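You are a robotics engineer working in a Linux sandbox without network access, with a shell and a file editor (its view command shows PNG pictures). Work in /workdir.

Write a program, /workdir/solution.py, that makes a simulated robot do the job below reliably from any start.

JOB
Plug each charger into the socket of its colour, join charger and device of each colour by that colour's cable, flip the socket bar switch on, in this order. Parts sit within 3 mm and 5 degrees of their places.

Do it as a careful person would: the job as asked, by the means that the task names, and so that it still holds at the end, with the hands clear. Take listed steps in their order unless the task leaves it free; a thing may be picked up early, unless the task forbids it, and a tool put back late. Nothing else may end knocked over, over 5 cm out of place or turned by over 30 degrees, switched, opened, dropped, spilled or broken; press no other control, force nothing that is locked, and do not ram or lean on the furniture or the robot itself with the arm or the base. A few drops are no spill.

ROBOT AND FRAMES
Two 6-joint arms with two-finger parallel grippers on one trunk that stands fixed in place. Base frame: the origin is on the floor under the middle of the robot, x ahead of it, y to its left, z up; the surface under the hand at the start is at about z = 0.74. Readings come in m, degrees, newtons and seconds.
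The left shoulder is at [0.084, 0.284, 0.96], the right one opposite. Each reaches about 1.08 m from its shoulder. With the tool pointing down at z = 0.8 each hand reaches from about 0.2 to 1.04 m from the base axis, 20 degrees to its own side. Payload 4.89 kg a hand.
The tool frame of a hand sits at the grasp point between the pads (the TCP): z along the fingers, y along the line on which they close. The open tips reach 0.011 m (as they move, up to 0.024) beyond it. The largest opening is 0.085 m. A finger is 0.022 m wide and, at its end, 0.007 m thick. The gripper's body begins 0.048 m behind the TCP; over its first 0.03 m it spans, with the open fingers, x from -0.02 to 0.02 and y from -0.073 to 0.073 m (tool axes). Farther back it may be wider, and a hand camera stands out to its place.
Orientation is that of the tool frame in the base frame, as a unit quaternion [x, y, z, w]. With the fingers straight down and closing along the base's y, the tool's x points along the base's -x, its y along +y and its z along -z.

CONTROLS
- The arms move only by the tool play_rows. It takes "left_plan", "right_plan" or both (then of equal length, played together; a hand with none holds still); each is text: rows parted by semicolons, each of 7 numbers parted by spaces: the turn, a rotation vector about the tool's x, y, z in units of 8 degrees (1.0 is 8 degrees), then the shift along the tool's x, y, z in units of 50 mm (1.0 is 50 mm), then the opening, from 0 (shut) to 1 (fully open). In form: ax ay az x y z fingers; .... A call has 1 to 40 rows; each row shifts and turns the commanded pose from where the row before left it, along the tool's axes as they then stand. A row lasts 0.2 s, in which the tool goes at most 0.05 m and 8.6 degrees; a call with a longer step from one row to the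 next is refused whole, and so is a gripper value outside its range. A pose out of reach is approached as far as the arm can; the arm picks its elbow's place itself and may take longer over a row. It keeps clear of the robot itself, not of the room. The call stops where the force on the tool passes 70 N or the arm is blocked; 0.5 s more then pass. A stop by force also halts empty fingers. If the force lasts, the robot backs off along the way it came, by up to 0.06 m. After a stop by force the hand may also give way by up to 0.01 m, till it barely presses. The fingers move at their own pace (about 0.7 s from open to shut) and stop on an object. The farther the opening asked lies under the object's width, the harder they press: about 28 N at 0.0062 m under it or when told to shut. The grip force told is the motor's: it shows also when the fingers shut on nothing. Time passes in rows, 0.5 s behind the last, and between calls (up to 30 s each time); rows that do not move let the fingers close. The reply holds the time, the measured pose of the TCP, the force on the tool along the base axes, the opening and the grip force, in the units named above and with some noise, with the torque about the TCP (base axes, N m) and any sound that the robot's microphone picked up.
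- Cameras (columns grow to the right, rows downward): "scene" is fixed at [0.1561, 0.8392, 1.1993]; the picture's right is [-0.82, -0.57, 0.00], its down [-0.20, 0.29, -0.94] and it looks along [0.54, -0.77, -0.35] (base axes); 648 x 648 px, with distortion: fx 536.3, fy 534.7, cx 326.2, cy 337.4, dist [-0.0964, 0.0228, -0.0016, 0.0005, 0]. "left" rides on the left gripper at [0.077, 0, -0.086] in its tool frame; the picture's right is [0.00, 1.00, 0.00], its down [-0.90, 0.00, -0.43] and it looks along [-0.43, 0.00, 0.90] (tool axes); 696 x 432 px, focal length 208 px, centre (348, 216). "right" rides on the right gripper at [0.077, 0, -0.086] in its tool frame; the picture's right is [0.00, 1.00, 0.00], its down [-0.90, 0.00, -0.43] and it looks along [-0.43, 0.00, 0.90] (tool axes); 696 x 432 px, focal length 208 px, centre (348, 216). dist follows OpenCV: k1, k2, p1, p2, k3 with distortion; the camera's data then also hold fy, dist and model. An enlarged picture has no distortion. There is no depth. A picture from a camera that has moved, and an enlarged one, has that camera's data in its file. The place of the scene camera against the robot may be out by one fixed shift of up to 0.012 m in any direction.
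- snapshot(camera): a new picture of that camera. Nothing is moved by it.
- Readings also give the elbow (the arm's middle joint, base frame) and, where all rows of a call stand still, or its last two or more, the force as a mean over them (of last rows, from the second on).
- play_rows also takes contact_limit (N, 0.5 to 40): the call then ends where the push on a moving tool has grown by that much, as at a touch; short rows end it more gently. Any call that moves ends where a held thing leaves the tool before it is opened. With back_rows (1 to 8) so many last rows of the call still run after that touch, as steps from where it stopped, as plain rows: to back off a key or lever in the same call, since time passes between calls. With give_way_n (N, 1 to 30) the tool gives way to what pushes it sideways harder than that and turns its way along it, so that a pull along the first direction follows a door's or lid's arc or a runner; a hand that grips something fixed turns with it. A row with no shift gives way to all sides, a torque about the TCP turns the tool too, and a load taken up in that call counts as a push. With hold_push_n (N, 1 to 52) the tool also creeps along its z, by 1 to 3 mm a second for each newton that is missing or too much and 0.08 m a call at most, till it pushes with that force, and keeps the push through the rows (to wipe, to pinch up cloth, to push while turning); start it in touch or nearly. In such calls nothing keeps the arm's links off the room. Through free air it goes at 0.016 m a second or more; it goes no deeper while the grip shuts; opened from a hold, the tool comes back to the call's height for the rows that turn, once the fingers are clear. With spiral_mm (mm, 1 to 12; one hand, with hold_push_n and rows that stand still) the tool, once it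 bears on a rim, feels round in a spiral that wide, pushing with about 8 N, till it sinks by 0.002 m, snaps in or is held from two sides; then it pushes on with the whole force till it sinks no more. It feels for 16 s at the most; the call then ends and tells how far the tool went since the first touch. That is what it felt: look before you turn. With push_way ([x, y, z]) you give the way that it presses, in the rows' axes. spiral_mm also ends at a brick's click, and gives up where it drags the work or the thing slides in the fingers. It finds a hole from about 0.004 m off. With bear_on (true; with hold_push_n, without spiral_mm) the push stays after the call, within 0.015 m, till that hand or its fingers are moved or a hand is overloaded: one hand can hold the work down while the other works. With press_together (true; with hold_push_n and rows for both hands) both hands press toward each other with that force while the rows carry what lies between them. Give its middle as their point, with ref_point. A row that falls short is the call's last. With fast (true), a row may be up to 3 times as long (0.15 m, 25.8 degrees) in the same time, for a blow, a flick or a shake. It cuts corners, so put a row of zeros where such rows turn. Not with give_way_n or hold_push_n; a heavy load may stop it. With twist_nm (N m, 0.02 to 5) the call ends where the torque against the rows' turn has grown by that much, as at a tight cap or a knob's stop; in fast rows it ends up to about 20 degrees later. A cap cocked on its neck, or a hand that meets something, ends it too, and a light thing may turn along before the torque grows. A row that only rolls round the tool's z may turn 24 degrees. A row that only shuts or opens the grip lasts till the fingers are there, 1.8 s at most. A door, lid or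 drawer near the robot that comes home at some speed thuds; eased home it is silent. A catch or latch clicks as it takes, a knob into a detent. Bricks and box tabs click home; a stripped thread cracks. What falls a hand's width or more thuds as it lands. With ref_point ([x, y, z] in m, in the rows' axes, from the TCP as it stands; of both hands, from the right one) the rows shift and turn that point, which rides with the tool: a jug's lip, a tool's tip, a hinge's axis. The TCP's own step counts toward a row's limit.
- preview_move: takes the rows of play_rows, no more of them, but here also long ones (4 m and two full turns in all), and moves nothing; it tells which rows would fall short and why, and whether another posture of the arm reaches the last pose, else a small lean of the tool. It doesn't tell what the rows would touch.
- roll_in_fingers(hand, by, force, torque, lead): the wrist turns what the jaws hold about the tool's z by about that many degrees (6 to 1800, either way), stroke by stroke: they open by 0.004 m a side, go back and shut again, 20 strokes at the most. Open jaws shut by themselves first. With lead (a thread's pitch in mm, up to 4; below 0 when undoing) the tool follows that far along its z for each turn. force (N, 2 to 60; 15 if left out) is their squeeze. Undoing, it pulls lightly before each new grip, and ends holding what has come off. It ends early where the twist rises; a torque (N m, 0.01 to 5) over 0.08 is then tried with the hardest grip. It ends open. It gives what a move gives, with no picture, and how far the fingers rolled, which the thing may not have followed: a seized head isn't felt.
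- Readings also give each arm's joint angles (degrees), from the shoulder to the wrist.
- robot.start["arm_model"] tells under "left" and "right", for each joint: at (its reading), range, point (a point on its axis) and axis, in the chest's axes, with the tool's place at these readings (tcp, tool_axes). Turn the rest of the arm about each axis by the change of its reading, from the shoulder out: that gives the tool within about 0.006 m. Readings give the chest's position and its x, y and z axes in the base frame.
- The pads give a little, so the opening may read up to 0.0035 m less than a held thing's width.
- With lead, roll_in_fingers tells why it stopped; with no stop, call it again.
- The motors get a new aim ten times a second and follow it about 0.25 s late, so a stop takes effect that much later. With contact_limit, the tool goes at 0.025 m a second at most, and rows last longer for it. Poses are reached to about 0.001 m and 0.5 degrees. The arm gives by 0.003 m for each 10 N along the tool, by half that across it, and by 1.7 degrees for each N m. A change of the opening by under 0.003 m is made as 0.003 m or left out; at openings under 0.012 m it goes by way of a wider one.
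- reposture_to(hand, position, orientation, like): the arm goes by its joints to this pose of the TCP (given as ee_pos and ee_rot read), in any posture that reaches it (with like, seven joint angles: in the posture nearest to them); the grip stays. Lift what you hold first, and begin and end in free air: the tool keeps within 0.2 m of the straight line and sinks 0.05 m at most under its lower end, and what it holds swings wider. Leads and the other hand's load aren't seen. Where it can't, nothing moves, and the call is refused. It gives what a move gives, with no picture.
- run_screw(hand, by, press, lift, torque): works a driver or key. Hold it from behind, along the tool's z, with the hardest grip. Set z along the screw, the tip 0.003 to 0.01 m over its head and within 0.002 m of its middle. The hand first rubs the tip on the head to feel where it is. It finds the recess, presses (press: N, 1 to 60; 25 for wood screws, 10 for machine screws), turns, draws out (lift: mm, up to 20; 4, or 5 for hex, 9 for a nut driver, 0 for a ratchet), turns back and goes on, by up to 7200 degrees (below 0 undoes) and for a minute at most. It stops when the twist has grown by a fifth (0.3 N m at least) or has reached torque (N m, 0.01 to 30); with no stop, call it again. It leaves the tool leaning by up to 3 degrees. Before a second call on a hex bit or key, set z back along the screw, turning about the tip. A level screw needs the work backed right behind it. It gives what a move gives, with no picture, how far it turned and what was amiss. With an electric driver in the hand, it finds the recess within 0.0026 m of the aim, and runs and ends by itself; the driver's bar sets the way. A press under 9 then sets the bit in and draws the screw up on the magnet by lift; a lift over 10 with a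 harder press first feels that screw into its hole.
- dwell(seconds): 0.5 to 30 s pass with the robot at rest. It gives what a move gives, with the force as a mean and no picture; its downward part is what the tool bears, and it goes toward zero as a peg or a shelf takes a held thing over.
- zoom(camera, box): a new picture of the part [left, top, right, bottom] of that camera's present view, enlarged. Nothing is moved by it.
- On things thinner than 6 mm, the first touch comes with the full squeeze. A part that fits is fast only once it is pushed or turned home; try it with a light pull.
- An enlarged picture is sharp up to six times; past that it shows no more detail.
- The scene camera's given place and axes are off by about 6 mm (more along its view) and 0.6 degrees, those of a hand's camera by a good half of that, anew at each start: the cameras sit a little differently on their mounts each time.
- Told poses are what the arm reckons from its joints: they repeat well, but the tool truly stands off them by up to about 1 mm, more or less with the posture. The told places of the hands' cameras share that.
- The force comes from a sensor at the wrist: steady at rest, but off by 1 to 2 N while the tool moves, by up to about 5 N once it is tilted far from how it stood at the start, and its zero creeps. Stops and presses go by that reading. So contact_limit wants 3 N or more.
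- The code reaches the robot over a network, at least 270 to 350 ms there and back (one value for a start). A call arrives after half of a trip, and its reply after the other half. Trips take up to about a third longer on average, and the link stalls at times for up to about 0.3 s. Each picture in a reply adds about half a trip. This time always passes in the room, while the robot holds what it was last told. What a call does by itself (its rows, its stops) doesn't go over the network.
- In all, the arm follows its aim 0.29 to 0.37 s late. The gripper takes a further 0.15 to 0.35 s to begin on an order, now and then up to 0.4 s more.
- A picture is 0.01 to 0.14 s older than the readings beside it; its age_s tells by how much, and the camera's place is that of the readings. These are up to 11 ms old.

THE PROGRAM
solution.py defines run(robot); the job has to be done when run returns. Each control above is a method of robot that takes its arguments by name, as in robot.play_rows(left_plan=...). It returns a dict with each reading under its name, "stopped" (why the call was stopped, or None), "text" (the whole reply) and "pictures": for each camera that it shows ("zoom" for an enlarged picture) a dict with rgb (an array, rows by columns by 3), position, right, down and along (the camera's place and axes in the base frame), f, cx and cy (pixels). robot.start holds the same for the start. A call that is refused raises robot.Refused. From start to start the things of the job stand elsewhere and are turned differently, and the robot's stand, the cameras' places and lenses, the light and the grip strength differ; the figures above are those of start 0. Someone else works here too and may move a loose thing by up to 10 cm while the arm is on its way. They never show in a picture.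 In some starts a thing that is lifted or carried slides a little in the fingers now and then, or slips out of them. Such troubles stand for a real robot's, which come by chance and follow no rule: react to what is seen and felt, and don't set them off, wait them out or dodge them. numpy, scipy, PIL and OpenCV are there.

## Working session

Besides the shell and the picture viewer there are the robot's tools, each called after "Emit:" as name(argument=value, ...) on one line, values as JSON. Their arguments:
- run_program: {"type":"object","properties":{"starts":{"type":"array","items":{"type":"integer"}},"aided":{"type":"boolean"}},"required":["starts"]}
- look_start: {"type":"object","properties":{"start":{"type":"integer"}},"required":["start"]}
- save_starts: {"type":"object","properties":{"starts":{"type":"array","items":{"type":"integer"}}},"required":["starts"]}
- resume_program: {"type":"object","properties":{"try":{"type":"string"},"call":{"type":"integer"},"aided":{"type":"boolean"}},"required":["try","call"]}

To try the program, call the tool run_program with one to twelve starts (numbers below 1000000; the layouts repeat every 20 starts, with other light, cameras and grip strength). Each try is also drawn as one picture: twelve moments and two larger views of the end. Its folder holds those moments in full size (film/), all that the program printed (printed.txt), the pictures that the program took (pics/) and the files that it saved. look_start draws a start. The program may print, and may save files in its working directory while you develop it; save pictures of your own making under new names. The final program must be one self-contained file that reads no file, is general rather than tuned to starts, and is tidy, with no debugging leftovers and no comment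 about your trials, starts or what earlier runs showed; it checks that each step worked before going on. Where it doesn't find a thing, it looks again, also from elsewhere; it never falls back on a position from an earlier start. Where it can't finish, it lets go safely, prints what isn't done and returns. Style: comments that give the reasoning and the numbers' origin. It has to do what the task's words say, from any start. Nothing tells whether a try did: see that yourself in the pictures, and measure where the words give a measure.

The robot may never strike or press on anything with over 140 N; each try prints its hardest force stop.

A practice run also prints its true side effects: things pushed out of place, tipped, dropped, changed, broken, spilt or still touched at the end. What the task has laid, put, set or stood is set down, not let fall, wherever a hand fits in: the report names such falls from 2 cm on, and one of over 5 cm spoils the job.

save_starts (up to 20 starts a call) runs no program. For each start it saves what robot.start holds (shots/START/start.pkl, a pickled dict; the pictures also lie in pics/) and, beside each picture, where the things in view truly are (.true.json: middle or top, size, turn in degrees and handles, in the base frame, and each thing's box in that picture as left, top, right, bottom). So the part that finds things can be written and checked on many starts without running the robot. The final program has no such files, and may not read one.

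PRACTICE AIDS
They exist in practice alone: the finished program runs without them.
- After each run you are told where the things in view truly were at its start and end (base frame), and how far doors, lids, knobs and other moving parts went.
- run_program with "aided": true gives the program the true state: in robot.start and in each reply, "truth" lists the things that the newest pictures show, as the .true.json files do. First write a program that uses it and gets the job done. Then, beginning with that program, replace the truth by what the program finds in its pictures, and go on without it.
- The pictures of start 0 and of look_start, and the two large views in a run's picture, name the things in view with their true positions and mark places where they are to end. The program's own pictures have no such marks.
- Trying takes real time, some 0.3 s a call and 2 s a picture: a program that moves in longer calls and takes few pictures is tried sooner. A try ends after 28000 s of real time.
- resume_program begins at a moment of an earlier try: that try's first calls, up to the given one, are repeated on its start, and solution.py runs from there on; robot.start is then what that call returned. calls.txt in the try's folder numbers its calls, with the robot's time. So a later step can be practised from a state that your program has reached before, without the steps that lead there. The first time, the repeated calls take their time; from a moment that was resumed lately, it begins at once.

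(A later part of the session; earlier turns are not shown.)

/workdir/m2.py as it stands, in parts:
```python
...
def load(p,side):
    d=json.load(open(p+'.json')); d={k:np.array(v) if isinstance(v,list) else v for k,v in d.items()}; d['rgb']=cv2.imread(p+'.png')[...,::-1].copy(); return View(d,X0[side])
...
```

```bash
cd /workdir; cat src/exlib2.py; echo -----; cat src/ex8.py; echo ------; cat src/ex9.py; cat lm.py mont.py orth.py
```

```text
def pick(a,c,kind,x0,back=2.5):
    x0=np.array(x0,float); yaw=x0[3]; w=turned(yaw)[:,1]
    a.grip=(DIMS[kind][1]+9)/85; V=[]
    for k in (-1,1):
        a.go((x0[:3]+w*k*35+Z*92,tool(yaw)),still=1,tag=None); V.append(a.look(cube(x0[:3],[24,24,4]),0,'lying'))
    x=fit(V,plug(c,kind),x0,[5,5,3,5,2,2],(25,15,8,4,3,3),tag='lying')
    yaw=x[3]; g=x[:3]-back*turned(yaw)[:,0]
    a.go((g+Z*80,tool(yaw)),(g+Z*25,tool(yaw)),step=20,tag=None)
    a.go((g+Z*14,tool(yaw)),step=1,contact_limit=4,free=False,tag='touch')
    a.go((np.r_[g[:2],a.p[2]+1.2],tool(yaw)),still=1)
    a.fingers(0); assert a.opening>10
    return held(a,plug(c,kind,True),(a.R.T@turned(yaw),a.R.T@(x[:3]-a.p)),[1,1,.3,1,1,.3],[22,10,4],'grip')
def held(a,parts,rel,sigma,half,tag):
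    R,t=a.R@rel[0],a.p+a.R@rel[1]
    v=a.look(cube([0,0,0],half)@R.T+t,4,tag); a.view=v
    x=fit([v],parts,np.r_[t,angles(R)],sigma,(20,12,8,4,3,3),tag=tag)
    rel=a.R.T@turned(*x[3:]),a.R.T@(x[:3]-a.p); print('   rel',rel[1],angles(DOWN@rel[0])); return rel
def toolfor(rel,t,R=np.eye(3)):
    Q=R@rel[0].T; return np.array(t)-Q@rel[1],Q
def stereo(a,P,parts,half,sigma,reaches,tag,back=60,up=40):
    V=[]; P=np.array(P,float)
    for dy in (-30,30):
        a.go((P+[-back,dy,up],tool()),still=1,tag=None); V.append(a.look(cube(P,half),0,tag))
    return fit(V,parts,np.r_[P,0,0,0],sigma,reaches,tag=tag),V
def profile(a,p,R,ks,lim,tag):
    for k in ks:
        a.go((p+k*X,R),still=2,free=False,tag=None); print(tag,'%.1f'%k,a.p-p,a.F,a.extra() or '')
        if abs(a.F[0])>lim or 'snap' in a.r['text']: break
-----
def pick(a,c,kind,x0,back=2.5):
    x0=np.array(x0,float); yaw=x0[3]; w=turned(yaw)[:,1]
    a.grip=(DIMS[kind][1]+9)/85; V=[]
    for k in (-1,1):
        a.go((x0[:3]+w*k*35+Z*92,tool(yaw)),still=1,tag=None); V.append(a.look(cube(x0[:3],[24,24,4]),0,'lying'))
    x=fit(V,plug(c,kind),x0,[5,5,3,5,2,2],(25,15,8,4,3,3),tag='lying')
    yaw=x[3]; g=x[:3]-back*turned(yaw)[:,0]
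    a.go((g+Z*80,tool(yaw)),(g+Z*25,tool(yaw)),step=20,tag=None)
    a.go((g+Z*14,tool(yaw)),step=1,contact_limit=4,free=False,tag='touch')
    a.go((np.r_[g[:2],a.p[2]+1.2],tool(yaw)),still=1)
    a.fingers(0); assert a.opening>10
    return held(a,plug(c,kind,True),(a.R.T@turned(yaw),a.R.T@(x[:3]-a.p)),[1,1,.3,1,1,.3],[22,10,4],'grip')
def held(a,parts,rel,sigma,half,tag):
    R,t=a.R@rel[0],a.p+a.R@rel[1]
    v=a.look(cube([0,0,0],half)@R.T+t,4,tag); a.view=v
    x=fit([v],parts,np.r_[t,angles(R)],sigma,(20,12,8,4,3,3),tag=tag)
    rel=a.R.T@turned(*x[3:]),a.R.T@(x[:3]-a.p); print('   rel',rel[1],angles(DOWN@rel[0])); return rel
def toolfor(rel,t,R=np.eye(3)):
    Q=R@rel[0].T; return np.array(t)-Q@rel[1],Q
def stereo(a,P,parts,half,sigma,reaches,tag,back=60,up=40):
    V=[]; P=np.array(P,float)
    for dy in (-30,30):
        a.go((P+[-back,dy,up],tool()),still=1,tag=None); V.append(a.look(cube(P,half),0,tag))
    return fit(V,parts,np.r_[P,0,0,0],sigma,reaches,tag=tag),V
def profile(a,p,R,ks,lim,tag):
    for k in ks:
        a.go((p+k*X,R),still=2,free=False,tag=None); print(tag,'%.1f'%k,a.p-p,a.F,a.extra() or '')
        if abs(a.F[0])>lim or 'snap' in a.r['text']: break
def main(robot):
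    L, Rr = Hand(robot,'left'), Hand(robot,'right')
    calibrate(Rr,[700,-130,760]); a=Rr
    P,V=stereo(a,[700,-228,780],[('dark',rect(9.3,3.45),None)],12,[5,5,5,3,.1,1],(20,10,5,3,3),'port'); P=P[:3]
    a.go(([640,-200,850],tool(20)),tag=None)
    rel=pick(a,'yellow','small',[654,-227,748,89,0,0])
    p,R=toolfor(rel,P-18.45*X)
    a.go((a.p+Z*50,a.R),(p-32*X+Z*15,R),(p-8*X,R),step=20,still=1); assert a.opening>10
    rel=held(a,plug('yellow','small',True),rel,[2,1,1,1,4,.3],[26,10,4],'hand')
    fit([a.view],[('dark',rect(9.3,3.45),None)],np.r_[P,0,0,0],[.01,2,2,.1,.1,.1],(10,5,3,3),tag='port2')
    p,R=toolfor(rel,P-18.45*X); a.go((p-5*X,R),tag=None); a.go((p-2*X,R),still=2); print('off',a.p-p)
    profile(a,p,R,np.arange(1,15,1),16,'push'); a.look(cube(P,[30,40,10]),0,'in')
    profile(a,a.p.copy(),R,(-1,-2,-3),3,'pull'); a.go((a.p,R),free=False,tag=None)
    a.fingers(22); a.go((a.p+Z*60,R),tag=None); a.look(cube(P,[50,60,10]),0,'done')
    a.go(([600,-300,950],tool()),tag=None)
    a=L; calibrate(L,[650,300,760])
    S,V=stereo(a,[814,261,779.5],socket('green'),[3,36,30],[5,5,5,3,.1,1],(25,15,8,4,3,3),'socket',50,60)
    x=fit(V,[('dark',rect(3.6,8.4)+[0,k*6.35,0],None) for k in(-1,1)],S+[0,0,2.2,0,0,0],[3,3,3,.1,.1,.1],(8,4,3,3),tag='slots')
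    a.look(cube([835,298,820],[30,40,10]),0,'switch')
    c=np.array([653,262.4,775.5,-10,0,0]); a.grip=62/85; V=[]
    for dy in (-25,25):
        a.go((c[:3]+[10,dy,70],tool(-10)),still=1,tag=None); V.append(a.look(cube(c[:3],[40,30,14]),0,'charger'))
    c=fit(V,charger('green'),c,[5,5,3,5,1,1],(25,15,8,4,3,3),tag='charger')
    R=tool(c[3]); a.go((c[:3]+Z*55,R),(c[:3]+Z*10,R),step=25,tag=None); a.fingers(0)
    rel=a.R.T@turned(c[3]),a.R.T@(c[:3]-a.p); T=S[:3]+[-44,0,1.1]
    p,R=toolfor(rel,T); a.go((a.p+Z*15,a.R),(p-30*X+Z*8,R),(p-10*X,R),step=20,still=1); assert a.opening>30
    rel=held(a,charger('green'),rel,[3,1,2,1,3,.3],[34,22,14],'hand')
    p,R=toolfor(rel,T); a.go((p-6*X,R),tag=None); a.go((p-3*X,R),tag=None)
    a.go((p+23*X,R),step=2,still=2,free=False,tag='push'); a.go((a.p-X,R),still=2,free=False); a.fingers(55); a.grip=1; a.go((a.p+Z*50,R),tag=None)
    P=S[:3]+[-56,0,1.1]; V=[]
    for dy in (-30,30):
        a.go((P+[-60,dy,50],tool()),still=1,tag=None); V.append(a.look(cube(P+[20,0,0],[30,25,15]),0,'seated'))
    c=fit(V,charger('green'),np.r_[P+28*X,0,0,0],[3,3,3,3,3,3],(15,8,4,3,3),tag='seated')
    P=fit(V,[('dark',rect(12.5,5.1),None)],np.r_[c[:3]-28.25*X,0,0,0],[3,3,3,.1,.1,.1],(8,4,3,3),tag='usba')[:3]
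    a.go(([600,200,860],tool(45)),tag=None)
    rel=pick(a,'green','wide',[530,144,748,91,0,0])
    p,R=toolfor(rel,P-21.75*X)
    a.go((a.p+Z*60,a.R),(p-50*X+Z*30,R),(p-10*X,R),step=25,still=1); assert a.opening>10
    rel=held(a,plug('green','wide',True),rel,[2,1,1,1,4,.3],[30,10,4],'hand')
    fit([a.view],[('dark',rect(12.5,5.1),None)],np.r_[P,0,0,0],[.01,2,2,.1,.1,.1],(10,5,3,3),tag='port2')
    p,R=toolfor(rel,P-21.75*X); o=np.array([0,1.6,1.4]); a.go((p+o-5*X,R),tag=None); a.go((p+o-1*X,R),still=2); print('off',a.p-p)
    r=a.play([[0]*7]*2,hold_push_n=20,spiral_mm=3,push_way=list(R.T@X)); print('spiral',r['t'],a.p-p,angles(a.R@DOWN),angles(R@DOWN),a.F,a.extra()); a.sync()
    held(a,plug('green','wide',True),rel,[2,1,1,1,4,.3],[30,10,4],'in')
    profile(a,a.p.copy(),a.R,(-1,-2,-3,-4),4,'pull'); a.go((a.p,a.R),free=False,tag=None)
    a.fingers(26); a.go((a.p+Z*70,R),tag=None); a.look(cube(P,[50,60,10]),0,'done')
    for dy in (-30,30):
        a.grip=1; a.go(([830,298+dy,880],tool(0,10)),still=1,tag=None); a.look(cube([835,298,820],[25,20,5]),0,'switch')
    a.go(([830,298,900],tool(80,25)),still=1); a.look(cube([835,298,820],[25,20,5]),0,'switch')
------
def main(robot):
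    L, a = Hand(robot,'left'), Hand(robot,'right')
    a.mount=np.array([0.49,-1.22,-1.36,6.64,-4.87,1.44])
    p=np.array([678.5,-227.3,803.9]); R=a.R.copy(); P=np.array([700,-227.6,780])
    Q=turned(0,15)@tool(90,-38); H=np.array([846,-10,768.]); t=H-Q[:,2]*24.5
    L.grip=0
    L.go(([700,300,950],tool(45)),(t+Z*90+Y*40,Q),(t+Z*22,Q),still=1); print(angles(L.R@DOWN),L.r['left_joint angles'])
    L.go((t-Z*10,Q),step=1.5,contact_limit=5,free=False,tag='touch')
    for k in range(4):
        L.go((L.ap-Z*2.5,Q),still=2,free=False,tag='press')
        if L.F[2]>28: break
    robot.snapshot(camera='scene'); box=cube(P-10*X,[22,10,4])
    for dy,dz in [(0,0),(0,-.9),(0,.9),(.9,0),(-.9,0)]:
        o=np.array([0,dy,dz]); a.go((p+o-3*X,R),tag=None); a.go((p+o-1*X,R),still=2,tag=None); print('offset',dy,dz,a.p-p)
        for k in np.arange(1.5,17,1.5):
            a.go((p+o+k*X,R),still=2,free=False,tag=None); print('push %.1f'%k,a.p-p,angles(a.R@DOWN),a.F,a.r['left_contact_force'],a.extra() or '')
            if abs(a.F[0])>24 or 'snap' in a.r['text']: break
        a.look(box,0,'in')
        if 'snap' in a.r['text']: break
    q=a.p.copy(); profile(a,q,R,(0,-1.5,-3,-4.5,-6,-7.5),30,'pull'); a.look(box,0,'pulled')
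import sys,pickle,glob,cv2
from mont import mont
# lm.py dir tags|a:b cols scale
d=glob.glob('runs/'+sys.argv[1]+'*')[0]
L=pickle.load(open(d+'/log.pkl','rb'))
q=sys.argv[2]
if ':' in q: a,b=map(int,q.split(':')); K=range(a,min(b,len(L)))
elif q[0].isdigit(): K=list(map(int,q.split(',')))
else: K=[i for i,l in enumerate(L) if l['tag'] in q.split(',')]
mont([L[k]['pic']['rgb'][...,::-1].copy() for k in K],sys.argv[5] if len(sys.argv)>5 else 'v/a.png',int(sys.argv[3]) if len(sys.argv)>3 else 3,float(sys.argv[4]) if len(sys.argv)>4 else .75,['%d %s'%(k,L[k]['tag']) for k in K])
import sys, cv2, numpy as np
def mont(files, out, cols=3, scale=1.0, labels=None):
    ims=[cv2.imread(f) if isinstance(f,str) else f for f in files]
    ims=[cv2.resize(i,None,fx=scale,fy=scale,interpolation=cv2.INTER_AREA if scale<1 else cv2.INTER_CUBIC) for i in ims]
    h=max(i.shape[0] for i in ims); w=max(i.shape[1] for i in ims)
    rows=(len(ims)+cols-1)//cols
    M=np.zeros((rows*h,cols*w,3),np.uint8)
    for k,i in enumerate(ims):
        r,c=divmod(k,cols); M[r*h:r*h+i.shape[0],c*w:c*w+i.shape[1]]=i
        t=labels[k] if labels else (files[k][-28:] if isinstance(files[k],str) else str(k))
        cv2.putText(M,t,(c*w+4,r*h+14),0,0.45,(0,255,255),1)
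    cv2.imwrite(out,M)
if __name__=='__main__':
    mont(sys.argv[4:],sys.argv[1],int(sys.argv[2]),float(sys.argv[3]))
import sys; sys.path.insert(0,'src')
from core import *
from mont import mont
def ortho(v,z,x0,x1,y0,y1,mm,grid=50):
    gx,gy=np.meshgrid(np.arange(x0,x1,mm),np.arange(y0,y1,mm),indexing='ij')
    uv=v.px(np.stack([gx,gy,0*gx+z],-1)).astype(np.float32)
    im=cv2.remap(v.rgb[...,::-1],uv[...,0],uv[...,1],cv2.INTER_CUBIC); im=(255*(im/255.)**.7).astype(np.uint8)
    for x in range(x0//grid*grid+grid,x1,grid):
        k=int((x-x0)/mm); im[k,::6]=(0,255,255); cv2.putText(im,str(x),(2,k-2),0,.4,(0,255,255))
    for y in range(y0//grid*grid+grid,y1,grid):
        k=int((y-y0)/mm); im[::6,k]=(0,255,255); cv2.putText(im,str(y),(k+2,12),0,.4,(0,255,255))
    return im
if __name__=='__main__':
    L=pickle.load(open('runs/011_start40/log.pkl','rb'))
    m=L[6]['mount']; ims=[]
    for k in (2,4):
        v=View(L[k]['pic'],L[k]['offset'],m); ims.append(ortho(v,768,640,920,-320,160,.6))
    s=pickle.load(open('shots/0/start.pkl','rb'))
    ims.append(ortho(View(s['pictures']['right'],np.zeros(3),np.array([0.3,-0.1,3.4,-4.5,0,2.3])),768,640,920,-320,160,.6))
    ims.append(ortho(View(s['pictures']['left'],np.zeros(3),np.array([-0.4,1.9,8.2,-4,1,2.8])),768,640,920,-220,260,.6))
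    mont(ims,'v/a.png',2,1)
```

View /workdir/start0/pics/000_scene.png

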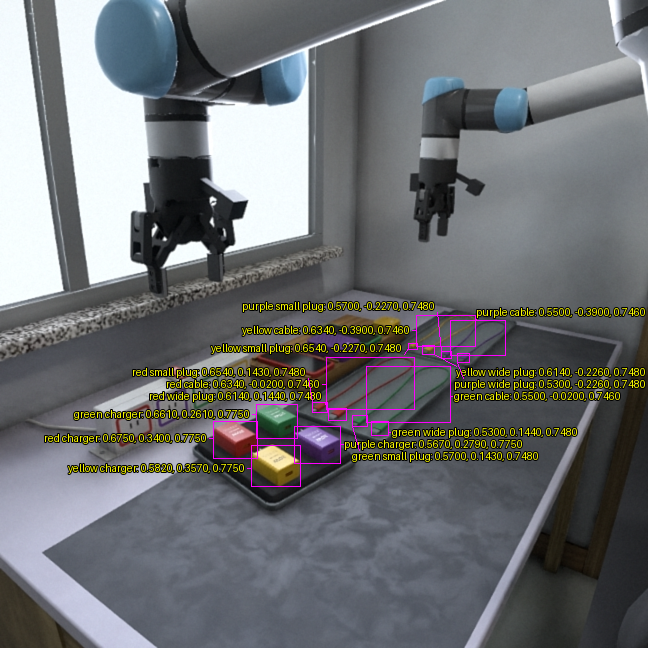

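View /workdir/start0/pics/000_left.png

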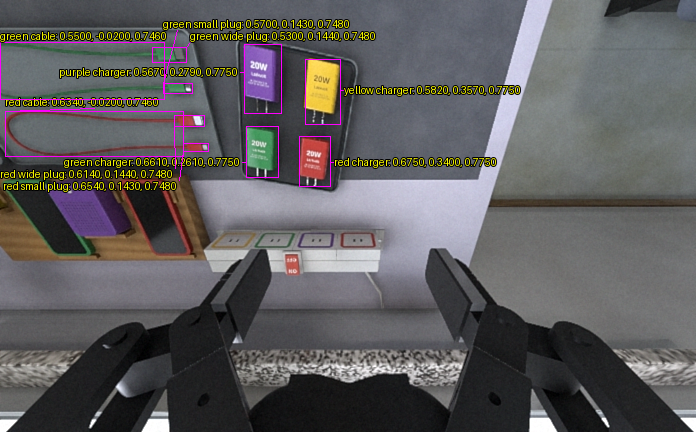

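View /workdir/start0/pics/000_right.png

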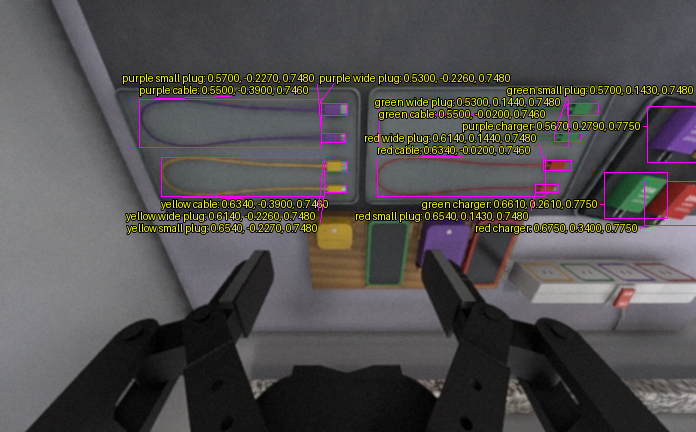

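```bash
cd /workdir; ls shots/0 shots/0/pics; python3 -c "
import json,glob
for f in sorted(glob.glob('shots/0/**/*.true.json',recursive=True)):
    print(f); d=json.load(open(f)); print(json.dumps(d)[:3500])
"; cat runs/011_start20/printed.txt | cut -c1-220
```

```text
shots/0:
pics
start.pkl

shots/0/pics:
000_left.json
000_left.png
000_left.true.json
000_right.json
000_right.png
000_right.true.json
000_scene.json
000_scene.png
000_scene.true.json
shots/0/pics/000_left.true.json
{"time_s": 0.0, "things": [{"name": "red charger", "centre": [0.675, 0.34, 0.775], "size": [0.027, 0.04, 0.072], "yaw": 170.0, "tilt": 90, "foot_top_z": [0.762, 0.789], "box": [299, 136, 330, 186]}, {"name": "green charger", "centre": [0.661, 0.261, 0.775], "size": [0.027, 0.04, 0.072], "yaw": 170.0, "tilt": 90, "foot_top_z": [0.762, 0.789], "box": [246, 126, 278, 177]}, {"name": "yellow charger", "centre": [0.582, 0.357, 0.775], "size": [0.027, 0.04, 0.072], "yaw": 170.0, "tilt": 90, "foot_top_z": [0.762, 0.789], "box": [305, 59, 340, 124]}, {"name": "purple charger", "centre": [0.567, 0.279, 0.775], "size": [0.027, 0.04, 0.072], "yaw": 170.0, "tilt": 90, "foot_top_z": [0.762, 0.789], "box": [244, 44, 281, 113]}, {"name": "red cable", "centre": [0.634, -0.02, 0.746], "corners": [[0.654, 0.124, 0.748], [0.614, 0.124, 0.748], [0.616, -0.146, 0.746], [0.652, -0.146, 0.746]], "top_z": 0.749, "box": [5, 111, 183, 156]}, {"name": "red wide plug", "centre": [0.614, 0.144, 0.748], "size": [0.009, 0.016, 0.041], "yaw": 91.0, "tilt": 90, "foot_top_z": [0.744, 0.753], "box": [174, 115, 204, 126]}, {"name": "red small plug", "centre": [0.654, 0.143, 0.748], "size": [0.008, 0.013, 0.038], "yaw": 88.0, "tilt": 90, "foot_top_z": [0.744, 0.752], "box": [183, 143, 208, 151]}, {"name": "green cable", "centre":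 [0.55, -0.02, 0.746], "corners": [[0.57, 0.124, 0.748], [0.53, 0.124, 0.748], [0.532, -0.146, 0.746], [0.568, -0.146, 0.746]], "top_z": 0.749, "box": [0, 42, 164, 99]}, {"name": "green wide plug", "centre": [0.53, 0.144, 0.748], "size": [0.009, 0.016, 0.041], "yaw": 91.0, "tilt": 90, "foot_top_z": [0.744, 0.753], "box": [152, 47, 186, 62]}, {"name": "green small plug", "centre": [0.57, 0.143, 0.748], "size": [0.008, 0.013, 0.038], "yaw": 87.0, "tilt": 90, "foot_top_z": [0.744, 0.752], "box": [163, 83, 192, 93]}, {"name": "yellow cable", "centre": [0.634, -0.39, 0.746], "corners": [[0.654, -0.246, 0.748], [0.614, -0.246, 0.748], [0.615, -0.516, 0.746], [0.652, -0.516, 0.746]], "top_z": 0.749}, {"name": "yellow wide plug", "centre": [0.614, -0.226, 0.748], "size": [0.009, 0.016, 0.041], "yaw": 91.0, "tilt": 90, "foot_top_z": [0.744, 0.753]}, {"name": "yellow small plug", "centre": [0.654, -0.227, 0.748], "size": [0.008, 0.013, 0.038], "yaw": 89.0, "tilt": 90, "foot_top_z": [0.744, 0.752]}, {"name": "purple cable", "centre": [0.55, -0.39, 0.746], "corners": [[0.57, -0.246, 0.748], [0.53, -0.246, 0.748], [0.531, -0.516, 0.746], [0.568, -0.516, 0.746]], "top_z": 0.749}, {"name": "purple wide plug", "centre": [0.53, -0.226, 0.748], "size": [0.009, 0.016, 0.041], "yaw": 91.0, "tilt": 90, "foot_top_z": [0.744, 0.753]}, {"name": "purple small plug", "centre": [0.57, -0.227, 0.748], "size": [0.008, 0.013, 0.038], "yaw": 89.0, "tilt": 90, "foot_top_z": [0.744, 0.752]}]}
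shots/0/pics/000_right.true.json
{"time_s": 0.0, "things": [{"name": "red charger", "centre": [0.675, 0.34, 0.775], "size": [0.027, 0.04, 0.072], "yaw": 170.0, "tilt": 90, "foot_top_z": [0.762, 0.789], "box": [644, 181, 696, 225]}, {"name": "green charger", "centre": [0.661, 0.261, 0.775], "size": [0.027, 0.04, 0.072], "yaw": 170.0, "tilt": 90, "foot_top_z": [0.762, 0.789], "box": [604, 172, 667, 218]}, {"name": "yellow charger", "centre": [0.582, 0.357, 0.775], "size": [0.027, 0.04, 0.072], "yaw": 170.0, "tilt": 90, "foot_top_z": [0.762, 0.789]}, {"name": "purple charger", "centre": [0.567, 0.279, 0.775], "size": [0.027, 0.04, 0.072], "yaw": 170.0, "tilt": 90, "foot_top_z": [0.762, 0.789], "box": [647, 106, 696, 162]}, {"name": "red cable", "centre": [0.634, -0.02, 0.746], "corners": [[0.654, 0.124, 0.748], [0.614, 0.124, 0.748], [0.616, -0.146, 0.746], [0.652, -0.146, 0.746]], "top_z": 0.749, "box": [377, 157, 545, 196]}, {"name": "red wide plug", "centre": [0.614, 0.144, 0.748], "size": [0.009, 0.016, 0.041], "yaw": 91.0, "tilt": 90, "foot_top_z": [0.744, 0.753], "box": [543, 160, 571, 170]}, {"name": "red small plug", "centre": [0.654, 0.143, 0.748], "size": [0.008, 0.013, 0.038], "yaw": 88.0, "tilt": 90, "foot_top_z": [0.744, 0.752], "box": [535, 184, 558, 192]}, {"name": "green cable", "centre": [0.55, -0.02, 0.746], "corners": [[0.57, 0.124, 0.748], [0.53, 0.124, 0.748], [0.532, -0.146, 0.746], [0.568, -0.146, 0.746]], "top_z": 0.749, "box": [379, 99, 568, 147]}, {"name": "green wide plug", "centre": [0.53, 0.144, 0.748], "size": [0.009, 0.016, 0.041], "yaw": 91.0, "tilt": 90, "foot_top_z": [0.744, 0.753], "box": [567, 103, 598, 115]}, {"name": "green small plug", "centre": [0.57, 0.143, 0.748], "size": [0.008, 0.013, 0.038], "yaw": 87.0, "tilt": 90, "foot_top_z":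 [0.744, 0.752], "box": [554, 133, 581, 141]}, {"name": "yellow cable", "centre": [0.634, -0.39, 0.746], "corners": [[0.654, -0.246, 0.748], [0.614, -0.246, 0.748], [0.615, -0.516, 0.746], [0.652, -0.516, 0.746]], "top_z": 0.749, "box": [161, 157, 324, 196]}, {"name": "yellow wide plug", "centre": [0.614, -0.226, 0.748], "size": [0.009, 0.016, 0.041], "yaw": 91.0, "tilt": 90, "foot_top_z": [0.744, 0.753], "box": [322, 161, 347, 171]}, {"name": "yellow small plug", "centre": [0.654, -0.227, 0.748], "size": [0.008, 0.013, 0.038], "yaw": 89.0, "tilt": 90, "foot_top_z": [0.744, 0.752], "box": [324, 185, 346, 192]}, {"name": "purple cable", "centre": [0.55, -0.39, 0.746], "corners": [[0.57, -0.246, 0.748], [0.53, -0.246, 0.748], [0.531, -0.516, 0.746], [0.568, -0.516, 0.746]], "top_z": 0.749, "box": [139, 99, 321, 147]}, {"name": "purple wide plug", "centre": [0.53, -0.226, 0.748], "size": [0.009, 0.016, 0.041], "yaw": 91.0, "tilt": 90, "foot_top_z": [0.744, 0.753], "box": [319, 103, 347, 115]}, {"name": "purple small plug", "centre": [0.57, -0.227, 0.748], "size": [0.008, 0.013, 0.038], "yaw": 89.0, "tilt": 90, "foot_top_z": [0.744, 0.752], "box": [321, 133, 345, 142]}]}
shots/0/pics/000_scene.true.json
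{"time_s": 0.0, "things": [{"name": "red charger", "centre": [0.675, 0.34, 0.775], "size": [0.027, 0.04, 0.072], "yaw": 170.0, "tilt": 90, "foot_top_z": [0.762, 0.789], "box": [213, 421, 257, 458]}, {"name": "green charger", "centre": [0.661, 0.261, 0.775], "size": [0.027, 0.04, 0.072], "yaw": 170.0, "tilt": 90, "foot_top_z": [0.762, 0.789], "box": [256, 404, 297, 438]}, {"name": "yellow charger", "centre": [0.582, 0.357, 0.775], "size": [0.027, 0.04, 0.072], "yaw": 170.0, "tilt": 90, "foot_top_z": [0.762, 0.789], "box": [251, 445, 300, 486]}, {"name": "purple charger", "centre": [0.567, 0.279, 0.775], "size": [0.027, 0.04, 0.072], "yaw": 170.0, "tilt": 90, "foot_top_z": [0.762, 0.789], "box": [294, 426, 340, 463]}, {"name": "red cable", "centre": [0.634, -0.02, 0.746], "corners": [[0.654, 0.124, 0.748], [0.614, 0.124, 0.748], [0.616, -0.146, 0.746], [0.652, -0.146, 0.746]], "top_z": 0.749, "box": [326, 357, 414, 409]}, {"name": "red wide plug", "centre": [0.614, 0.144, 0.748], "size": [0.009, 0.016, 0.041], "yaw": 91.0, "tilt": 90, "foot_top_z": [0.744, 0.753], "box": [328, 408, 346, 420]}, {"name": "red small plug", "centre": [0.654, 0.143, 0.748], "size": [0.008, 0.013, 0.038], "yaw": 88.0, "tilt": 90, "foot_top_z": [0.744, 0.752], "box": [312, 402, 327, 412]}, {"name": "green cable", "centre": [0.55, -0.02, 0.746], "corners": [[0.57, 0.124, 0.748], [0.53, 0.124, 0.748], [0.532, -0.146, 0.746], [0.568, -0.146, 0.746]], "top_z": 0.749, "box": [366, 366, 450, 422]}, {"name": "green wide plug", "centre": [0.53, 0.144, 0.748], "size": [0.009, 0.016, 0.041], "yaw": 91.0, "tilt": 90, "foot_top_z": [0.744, 0.753], "box": [371, 421, 388, 435]}, {"name": "green small plug", "centre": [0.57, 0.143, 0.748], "size": [0.008, 0.013, 0.038], "yaw": 87.0, "tilt": 90, "foot_top_z": [0.744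, 0.752], "box": [352, 415, 367, 426]}, {"name": "yellow cable", "centre": [0.634, -0.39, 0.746], "corners": [[0.654, -0.246, 0.748], [0.614, -0.246, 0.748], [0.615, -0.516, 0.746], [0.652, -0.516, 0.746]], "top_z": 0.749, "box": [416, 315, 475, 346]}, {"name": "yellow wide plug", "centre": [0.614, -0.226, 0.748], "size": [0.009, 0.016, 0.041], "yaw": 91.0, "tilt": 90, "foot_top_z": [0.744, 0.753], "box": [422, 345, 434, 354]}, {"name": "yellow small plug", "centre": [0.654, -0.227, 0.748], "size": [0.008, 0.013, 0.038], "yaw": 89.0, "tilt": 90, "foot_top_z": [0.744, 0.752], "box": [408, 343, 417, 349]}, {"name": "purple cable", "centre": [0.55, -0.39, 0.746], "corners": [[0.57, -0.246, 0.748], [0.53, -0.246, 0.748], [0.531, -0.516, 0.746], [0.568, -0.516, 0.746]], "top_z": 0.749, "box": [450, 320, 505, 355]}, {"name": "purple wide plug", "centre": [0.53, -0.226, 0.748], "size": [0.009, 0.016, 0.041], "yaw": 91.0, "tilt": 90, "foot_top_z": [0.744, 0.753], "box": [457, 353, 469, 362]}, {"name": "purple small plug", "centre": [0.57, -0.227, 0.748], "size": [0.008, 0.013, 0.038], "yaw": 89.0, "tilt": 90, "foot_top_z": [0.744, 0.752], "box": [441, 351, 451, 358]}]}
r cal t 2.2 [ 701.8 -130.1  912. ] e [-0.  -0.1 -0.4] [0. 0. 0.] F [ 0.1 -0.4 -0.4] o 85.3  
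r cal t 4.2 [701.7 -59.6 912.5] e [-0.1  0.4  0.1] [-0.1  0.   0.1] F [0.1 0.3 0.5] o 85.3  
r cal t 7.1 [ 730.5 -172.1  903.6] e [-0.9 -0.4  0.4] [ 0.   0.  -0.1] F [-1.2  0.1  0.6] o 85.3  
r cal t 10.2 [ 624.  -129.9  902.7] e [-0.6  0.1  0.7] [ 0.  -0.3  0. ] F [ 1.5 -0.1 -0.3] o 85.3  
r cal t 13.2 [730.8 -88.5 902.8] e [-0.6 -0.2 -0.4] [ 0.  -0.2 -0.1] F [0.2 0.8 0.6] o 85.3  
r cal t 16.0 [ 651.2 -169.5  912.2] e [-0.6  0.5 -0.2] [ 0.  -0.1 -0.3] F [-0.1 -0.1  0.5] o 85.3  
mount [ 0.49 -1.22 -1.36  6.64 -4.87  1.44] sd [0.33 0.41 0.51 1.61 1.27 0.38] tracks 138 per view [138  82  13  14  15  37] med 0.09
   fit port [ 699.99 -227.59  780.18   -0.1     0.01   -0.08] med 0.27 support 1.00 84
   fit lying [ 654.5  -228.08  746.64   89.91    0.42   -1.53] med 0.27 support 0.91 219
r touch t 33.8 [ 654.4 -230.4  767.9] e [-0.1  0.2  7.3] [-0.1  0.2  0.1] F [0.  0.5 1.2] o 21.9 stopped in row 7 (right hand): the force on the tool changed by as much as was asked; the commanded pose now lies on the ro
r  t 35.2 [ 654.5 -230.7  769.2] e [-0.  -0.1  0.1] [ 0.2 -0.1  0.1] F [ 0.5 -0.1  0.6] o 21.9  
r fingers 0 -> 12.4 27.1 [ 654.4 -230.7  769.1] [ 0.45 -0.1   0.72] 
   fit grip [ 654.69 -227.85  746.43   89.71   -0.11   -0.01] med 0.28 support 0.77 75
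   rel [-2.75 -0.25 22.68] [-0.29 -0.36  0.07]
r  t 41.8 [ 671.  -227.6  803.2] e [ 0.4 -0.3  0.4] [-0.2 -0.2  0.1] F [-0.2  0.1  0.4] o 12.4  
   fit hand [ 674.59 -227.91  779.54    0.39    1.3    -0.17] med 0.19 support 0.81 67
   rel [-3.35 -0.24 23.7 ] [0.04 0.73 0.06]
   fit port2 [ 699.99 -227.61  779.72    0.      0.01   -0.  ] med 0.07 support 1.00 42
r  t 45.1 [ 676.2 -227.2  804.4] e [-0.3  0.1  0.5] [-0.2  0.1 -0.2] F [-0.57  0.26  0.47] o 12.4  
off [-2.29  0.12  0.48]
push 1.0 [ 0.71 -0.18 -0.02] [-2.96  1.28  0.81] 
push 2.0 [ 1.01 -0.18 -0.02] [-4.32  0.69  1.02] 
push 3.0 [ 2.21 -0.18 -0.12] [-5.66  0.07  1.66] 
push 4.0 [ 2.21 -0.18 -0.12] [-5.6   0.03  1.75] 
push 5.0 [ 3.51 -0.48 -0.12] [-5.91 -0.39  1.8 ] 
push 6.0 [ 4.61 -0.58 -0.12] [-6.55 -0.29  1.89] 
push 7.0 [ 5.41 -0.58 -0.12] [-6.99 -0.19  2.  ] 
push 8.0 [ 6.01 -0.78 -0.12] [-6.9   0.35  2.51] 
push 9.0 [ 6.91 -0.68 -0.12] [-6.96  0.55  2.99] 
push 10.0 [ 8.21 -0.98 -0.12] [-6.68 -0.64  3.07] 
push 11.0 [ 8.81 -1.08 -0.12] [-6.47 -0.67  3.09] 
push 12.0 [10.31 -0.98 -0.02] [-6.27 -1.25  2.44] 
push 13.0 [11.41 -0.78 -0.02] [-6.16 -0.67  2.01] 
push 14.0 [12.51 -0.98  0.08] [-5.59 -0.97  1.58] 
pull -1.0 [-1.2 -0.6 -0.2] [-1.64  0.75  0.76] 
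pull -2.0 [-1.4 -0.6 -0.2] [-1.15  0.22  0.45] 
pull -3.0 [-2.7 -0.4 -0.2] [ 0.03 -0.08  0.1 ] 
r fingers 22 -> 22.4 0.1 [ 688.3 -228.7  803.8] [ 0.18 -0.08  0.13] 
l cal t 80.4 [651.7 299.9 912.6] e [-0.1 -0.1  0.2] [0.  0.1 0.1] F [0.2 0.3 0.3] o 85.3  
l cal t 82.4 [651.8 369.8 912.4] e [-0.  -0.2 -0. ] [-0.1  0.1  0.1] F [ 0.2 -0.4 -0.3] o 85.3  
l cal t 85.2 [680.8 258.1 902.9] e [-0.6 -0.2 -0.3] [ 0.1 -0.1 -0.1] F [ 0.2 -0.2  0.7] o 85.3  
l cal t 88.2 [574.9 299.7 901.7] e [ 0.3 -0.3 -0.3] [-0.  -0.1  0.1] F [ 0.7 -0.6 -1.5] o 85.3  
l cal t 91.1 [680.9 341.7 903.4] e [-0.5  0.   0.2] [-0.2 -0.1 -0.2] F [-1.1  0.7  0. ] o 85.3  
l cal t 94.0 [602.  260.2 912.4] e [ 0.2  0.2 -0. ] [0.1 0.  0. ] F [ 0.3  0.2 -0.3] o 85.3  
mount [-0.8  -1.25  1.58 -2.01 -6.    3.44] sd [0.15 0.24 0.08 0.93 0.58 0.24] tracks 276 per view [276 158  31  71  62 145] med 0.13
   fit socket [814.44 260.87 777.97  -0.08  -0.04  -0.17] med 0.29 support 0.99 850
   fit slots [814.77 260.92 779.97  -0.11  -0.03  -0.15] med 0.37 support 1.00 122
   fit charger [652.44 263.63 774.34 -10.55  -0.16  -1.01] med 0.33 support 0.83 434
l fingers 0 -> 40.0 27.7 [652.1 263.4 784.4] [ 0.14 -0.17  0.07] 
l  t 112.4 [760.2 260.2 788.9] e [ 0.  -0.4 -0.2] [ 0.1 -0.3 -0.1] F [-0.1  0.  -0.6] o 40.0  
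   fit hand [761.44 260.63 777.45   0.02   0.97   0.12] med 0.28 support 0.81 259
   rel [-1.2   0.43 11.46] [0.02 0.74 0.12]
l push t 119.2 [787.  260.4 789.6] e [-5.4 -0.1 -0.9] [-0.2  0.8  0. ] F [-18.4    0.77   2.26] o 40.0  ['heard: snap']
l  t 120.7 [786.9 260.5 789.4] e [ 0.9  0.1 -0.2] [-0.2  0.4 -0.1] F [ 3.47 -1.08 -0.53] o 40.0  
l fingers 55 -> 55.1 0.0 [786.9 260.4 789.4] [-0.3  -0.19  0.  ] 
   fit seated [787.26 260.74 778.6   -0.12   1.54  -0.51] med 0.58 support 0.58 588
   fit usba [758.59 260.74 778.35   0.04   3.79  -0.03] med 0.35 support 1.00 105
   fit lying [529.56 143.91 746.6   90.05   1.17  -0.48] med 0.33 support 0.82 280
l touch t 140.7 [529.7 141.4 767.1] e [ 0.1 -0.   6.5] [-0.1  0.2  0.1] F [-0.8 -0.2  0.6] o 25.1 stopped in row 9 (left hand): the force on the tool changed by as much as was asked; the commanded pose now lies on the ro
l  t 142.0 [529.7 141.5 768.2] e [ 0.1  0.1 -0.1] [ 0.2 -0.2  0.1] F [-0.2  0.  -0.1] o 25.7  
l fingers 0 -> 15.9 27.4 [529.7 141.5 768.2] [-0.04 -0.12 -0.1 ] 
   fit grip [529.65 144.08 746.85  90.52   0.56   0.31] med 0.17 support 0.86 116
   rel [-2.52  0.1  21.35] [0.35 0.4  0.47]
l  t 148.8 [724.9 260.2 800.2] e [ 0.4 -0.6  0.5] [ 0.1 -0.3  0. ] F [-0.2 -0.2 -0.3] o 15.9  
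   fit hand [728.04 260.82 776.99   0.55   2.32   0.2 ] med 0.18 support 0.83 89
   rel [-3.18  0.78 23.2 ] [0.88 2.44 0.55]
   fit port2 [758.59 260.83 778.32   0.03   4.57  -0.03] med 0.13 support 0.90 50
l  t 152.2 [733.7 261.4 803.7] e [ 0.1 -0.4  0.6] [ 0.3 -0.1 -0. ] F [-0.37 -0.38 -0.26] o 15.9  
off [-0.94  1.17  2.03]
spiral 169.9 [ 0.86 -1.23  1.63] [-0.67 -2.64  0.9 ] [-0.9  -2.43 -0.58] [-8.01  0.78  1.25] ['the left tool went since the first touch: [0.0001, -0.0024, -0.0004]']
   fit in [737.24 259.8  780.92  -0.18  -1.53   1.34] med 0.25 support 0.84 91
   rel [-2.76  0.47 22.29] [0.5  1.11 0.42]
pull -1.0 [-0.2 -0.6 -0.5] [-6.24  2.45  1.65] 
l fingers 26 -> 25.9 0.0 [735.1 258.7 802.8] [-0.47 -0.1   0.25] 
l  t 184.3 [829.8 297.8 900.1] e [-0.2 -0.2  0.1] [-0.1 -0.1  0.2] F [ 0.9 -0.8 -0.5] o 85.3  
```

```bash
cd /workdir; python3 - <<'E'
import pickle
for d in ('011_start20','011_start40'):
    L=pickle.load(open('runs/%s/log.pkl'%d,'rb'))
    print([(i,l['tag']) for i,l in enumerate(L) if l['tag']!='cal'])
E
python3 lm.py 011_start20 seated,lying,hand,in,done 4 .6 v/a.png; tail -22 runs/011_start40/printed.txt | cut -c1-250
```

```text
[(6, 'port'), (7, 'port'), (8, 'lying'), (9, 'lying'), (10, 'grip'), (11, 'hand'), (12, 'in'), (13, 'done'), (20, 'socket'), (21, 'socket'), (22, 'switch'), (23, 'charger'), (24, 'charger'), (25, 'hand'), (26, 'seated'), (27, 'seated'), (28, 'lying'), (29, 'lying'), (30, 'grip'), (31, 'hand'), (32, 'in'), (33, 'done'), (34, 'switch'), (35, 'switch'), (36, 'switch')]
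[(6, 'port'), (7, 'port'), (8, 'lying'), (9, 'lying'), (10, 'grip'), (11, 'hand'), (12, 'in'), (13, 'done'), (20, 'socket'), (21, 'socket'), (22, 'switch'), (23, 'charger'), (24, 'charger'), (25, 'hand'), (26, 'seated'), (27, 'seated'), (28, 'lying'), (29, 'lying'), (30, 'grip'), (31, 'hand'), (32, 'in'), (33, 'done'), (34, 'switch'), (35, 'switch'), (36, 'switch')]
   fit seated [787.17 260.17 779.68   0.07   1.36  -0.1 ] med 0.53 support 0.57 591
   fit usba [758.57 260.15 779.39  -0.     1.6    0.  ] med 0.54 support 0.82 106
   fit lying [529.89 143.21 747.39  90.16   0.8    1.55] med 0.46 support 0.81 294
l touch t 140.9 [530.3 141.  767.7] e [0.4 0.3 6.3] [0.  0.  0.2] F [0.2 0.  0.5] o 25.5 stopped in row 9 (left hand): the force on the tool changed by as much as was asked; the commanded pose now lies on the row's line, as far along as the tool got 
l  t 142.3 [529.1 140.5 768.7] e [-0.8 -0.2 -0.2] [ 0.   0.  -0.3] F [ 1.2 -0.2  0.3] o 25.5  
l fingers 0 -> 16.1 40.6 [529.  140.5 768.6] [ 0.5  -0.1   0.33] 
   fit grip [529.06 146.5  743.28  89.92  11.46  -0.07] med 0.10 support 0.55 118
   rel [-6.   -0.04 25.32] [ 0.08 11.46 -0.07]
l  t 149.2 [726.1 260.1 805.3] e [ 0.1 -0.1 -0.1] [ 0.1 -0.2 -0. ] F [-0.2 -0.5  0. ] o 16.1  
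   fit hand [724.54 260.3  783.85   0.82 -10.01   0.41] med 0.17 support 0.82 87
   rel [-2.66  0.16 21.34] [0.92 1.24 0.13]
   fit port2 [758.57 260.37 778.69   0.02   2.69  -0.01] med 0.12 support 0.96 49
l  t 152.7 [733.6 261.6 802.3] e [-0.  -0.1  0.1] [-0.1  0.4 -0.2] F [-0.15  0.03  0.09] o 16.1  
off [-1.02  1.52  1.51]
spiral 160.6 [ 4.78  0.42 -0.69] [-1.05 -3.2  -0.6 ] [-0.92 -1.24 -0.15] [-8.16  0.73  1.88] ['the left tool went since the first touch: [0.0051, -0.0011, -0.0024]', 'stopped in row 2 (left hand): it sank and bears again, or is held from two sides; t
   fit in [743.23 260.17 775.5   -0.6   16.59  -0.49] med 0.21 support 0.60 86
   rel [-5.2   0.   24.35] [ 0.24 19.8   0.12]
pull -1.0 [0. 0. 0.] [-0.8   0.48  0.51] 
pull -2.0 [-0.1  0.   0.3] [2.37 1.05 0.01] 
pull -3.0 [-0.3  0.1  0.2] [ 5.28 -0.55  0.31] 
l fingers 26 -> 25.5 0.0 [739.3 260.3 799.3] [0.   0.04 0.36] 
l  t 178.0 [829.7 297.7 899.9] e [-0.3 -0.3 -0.1] [ 0.1 -0.2  0.2] F [ 0.9  0.8 -0.7] o 85.1  
```

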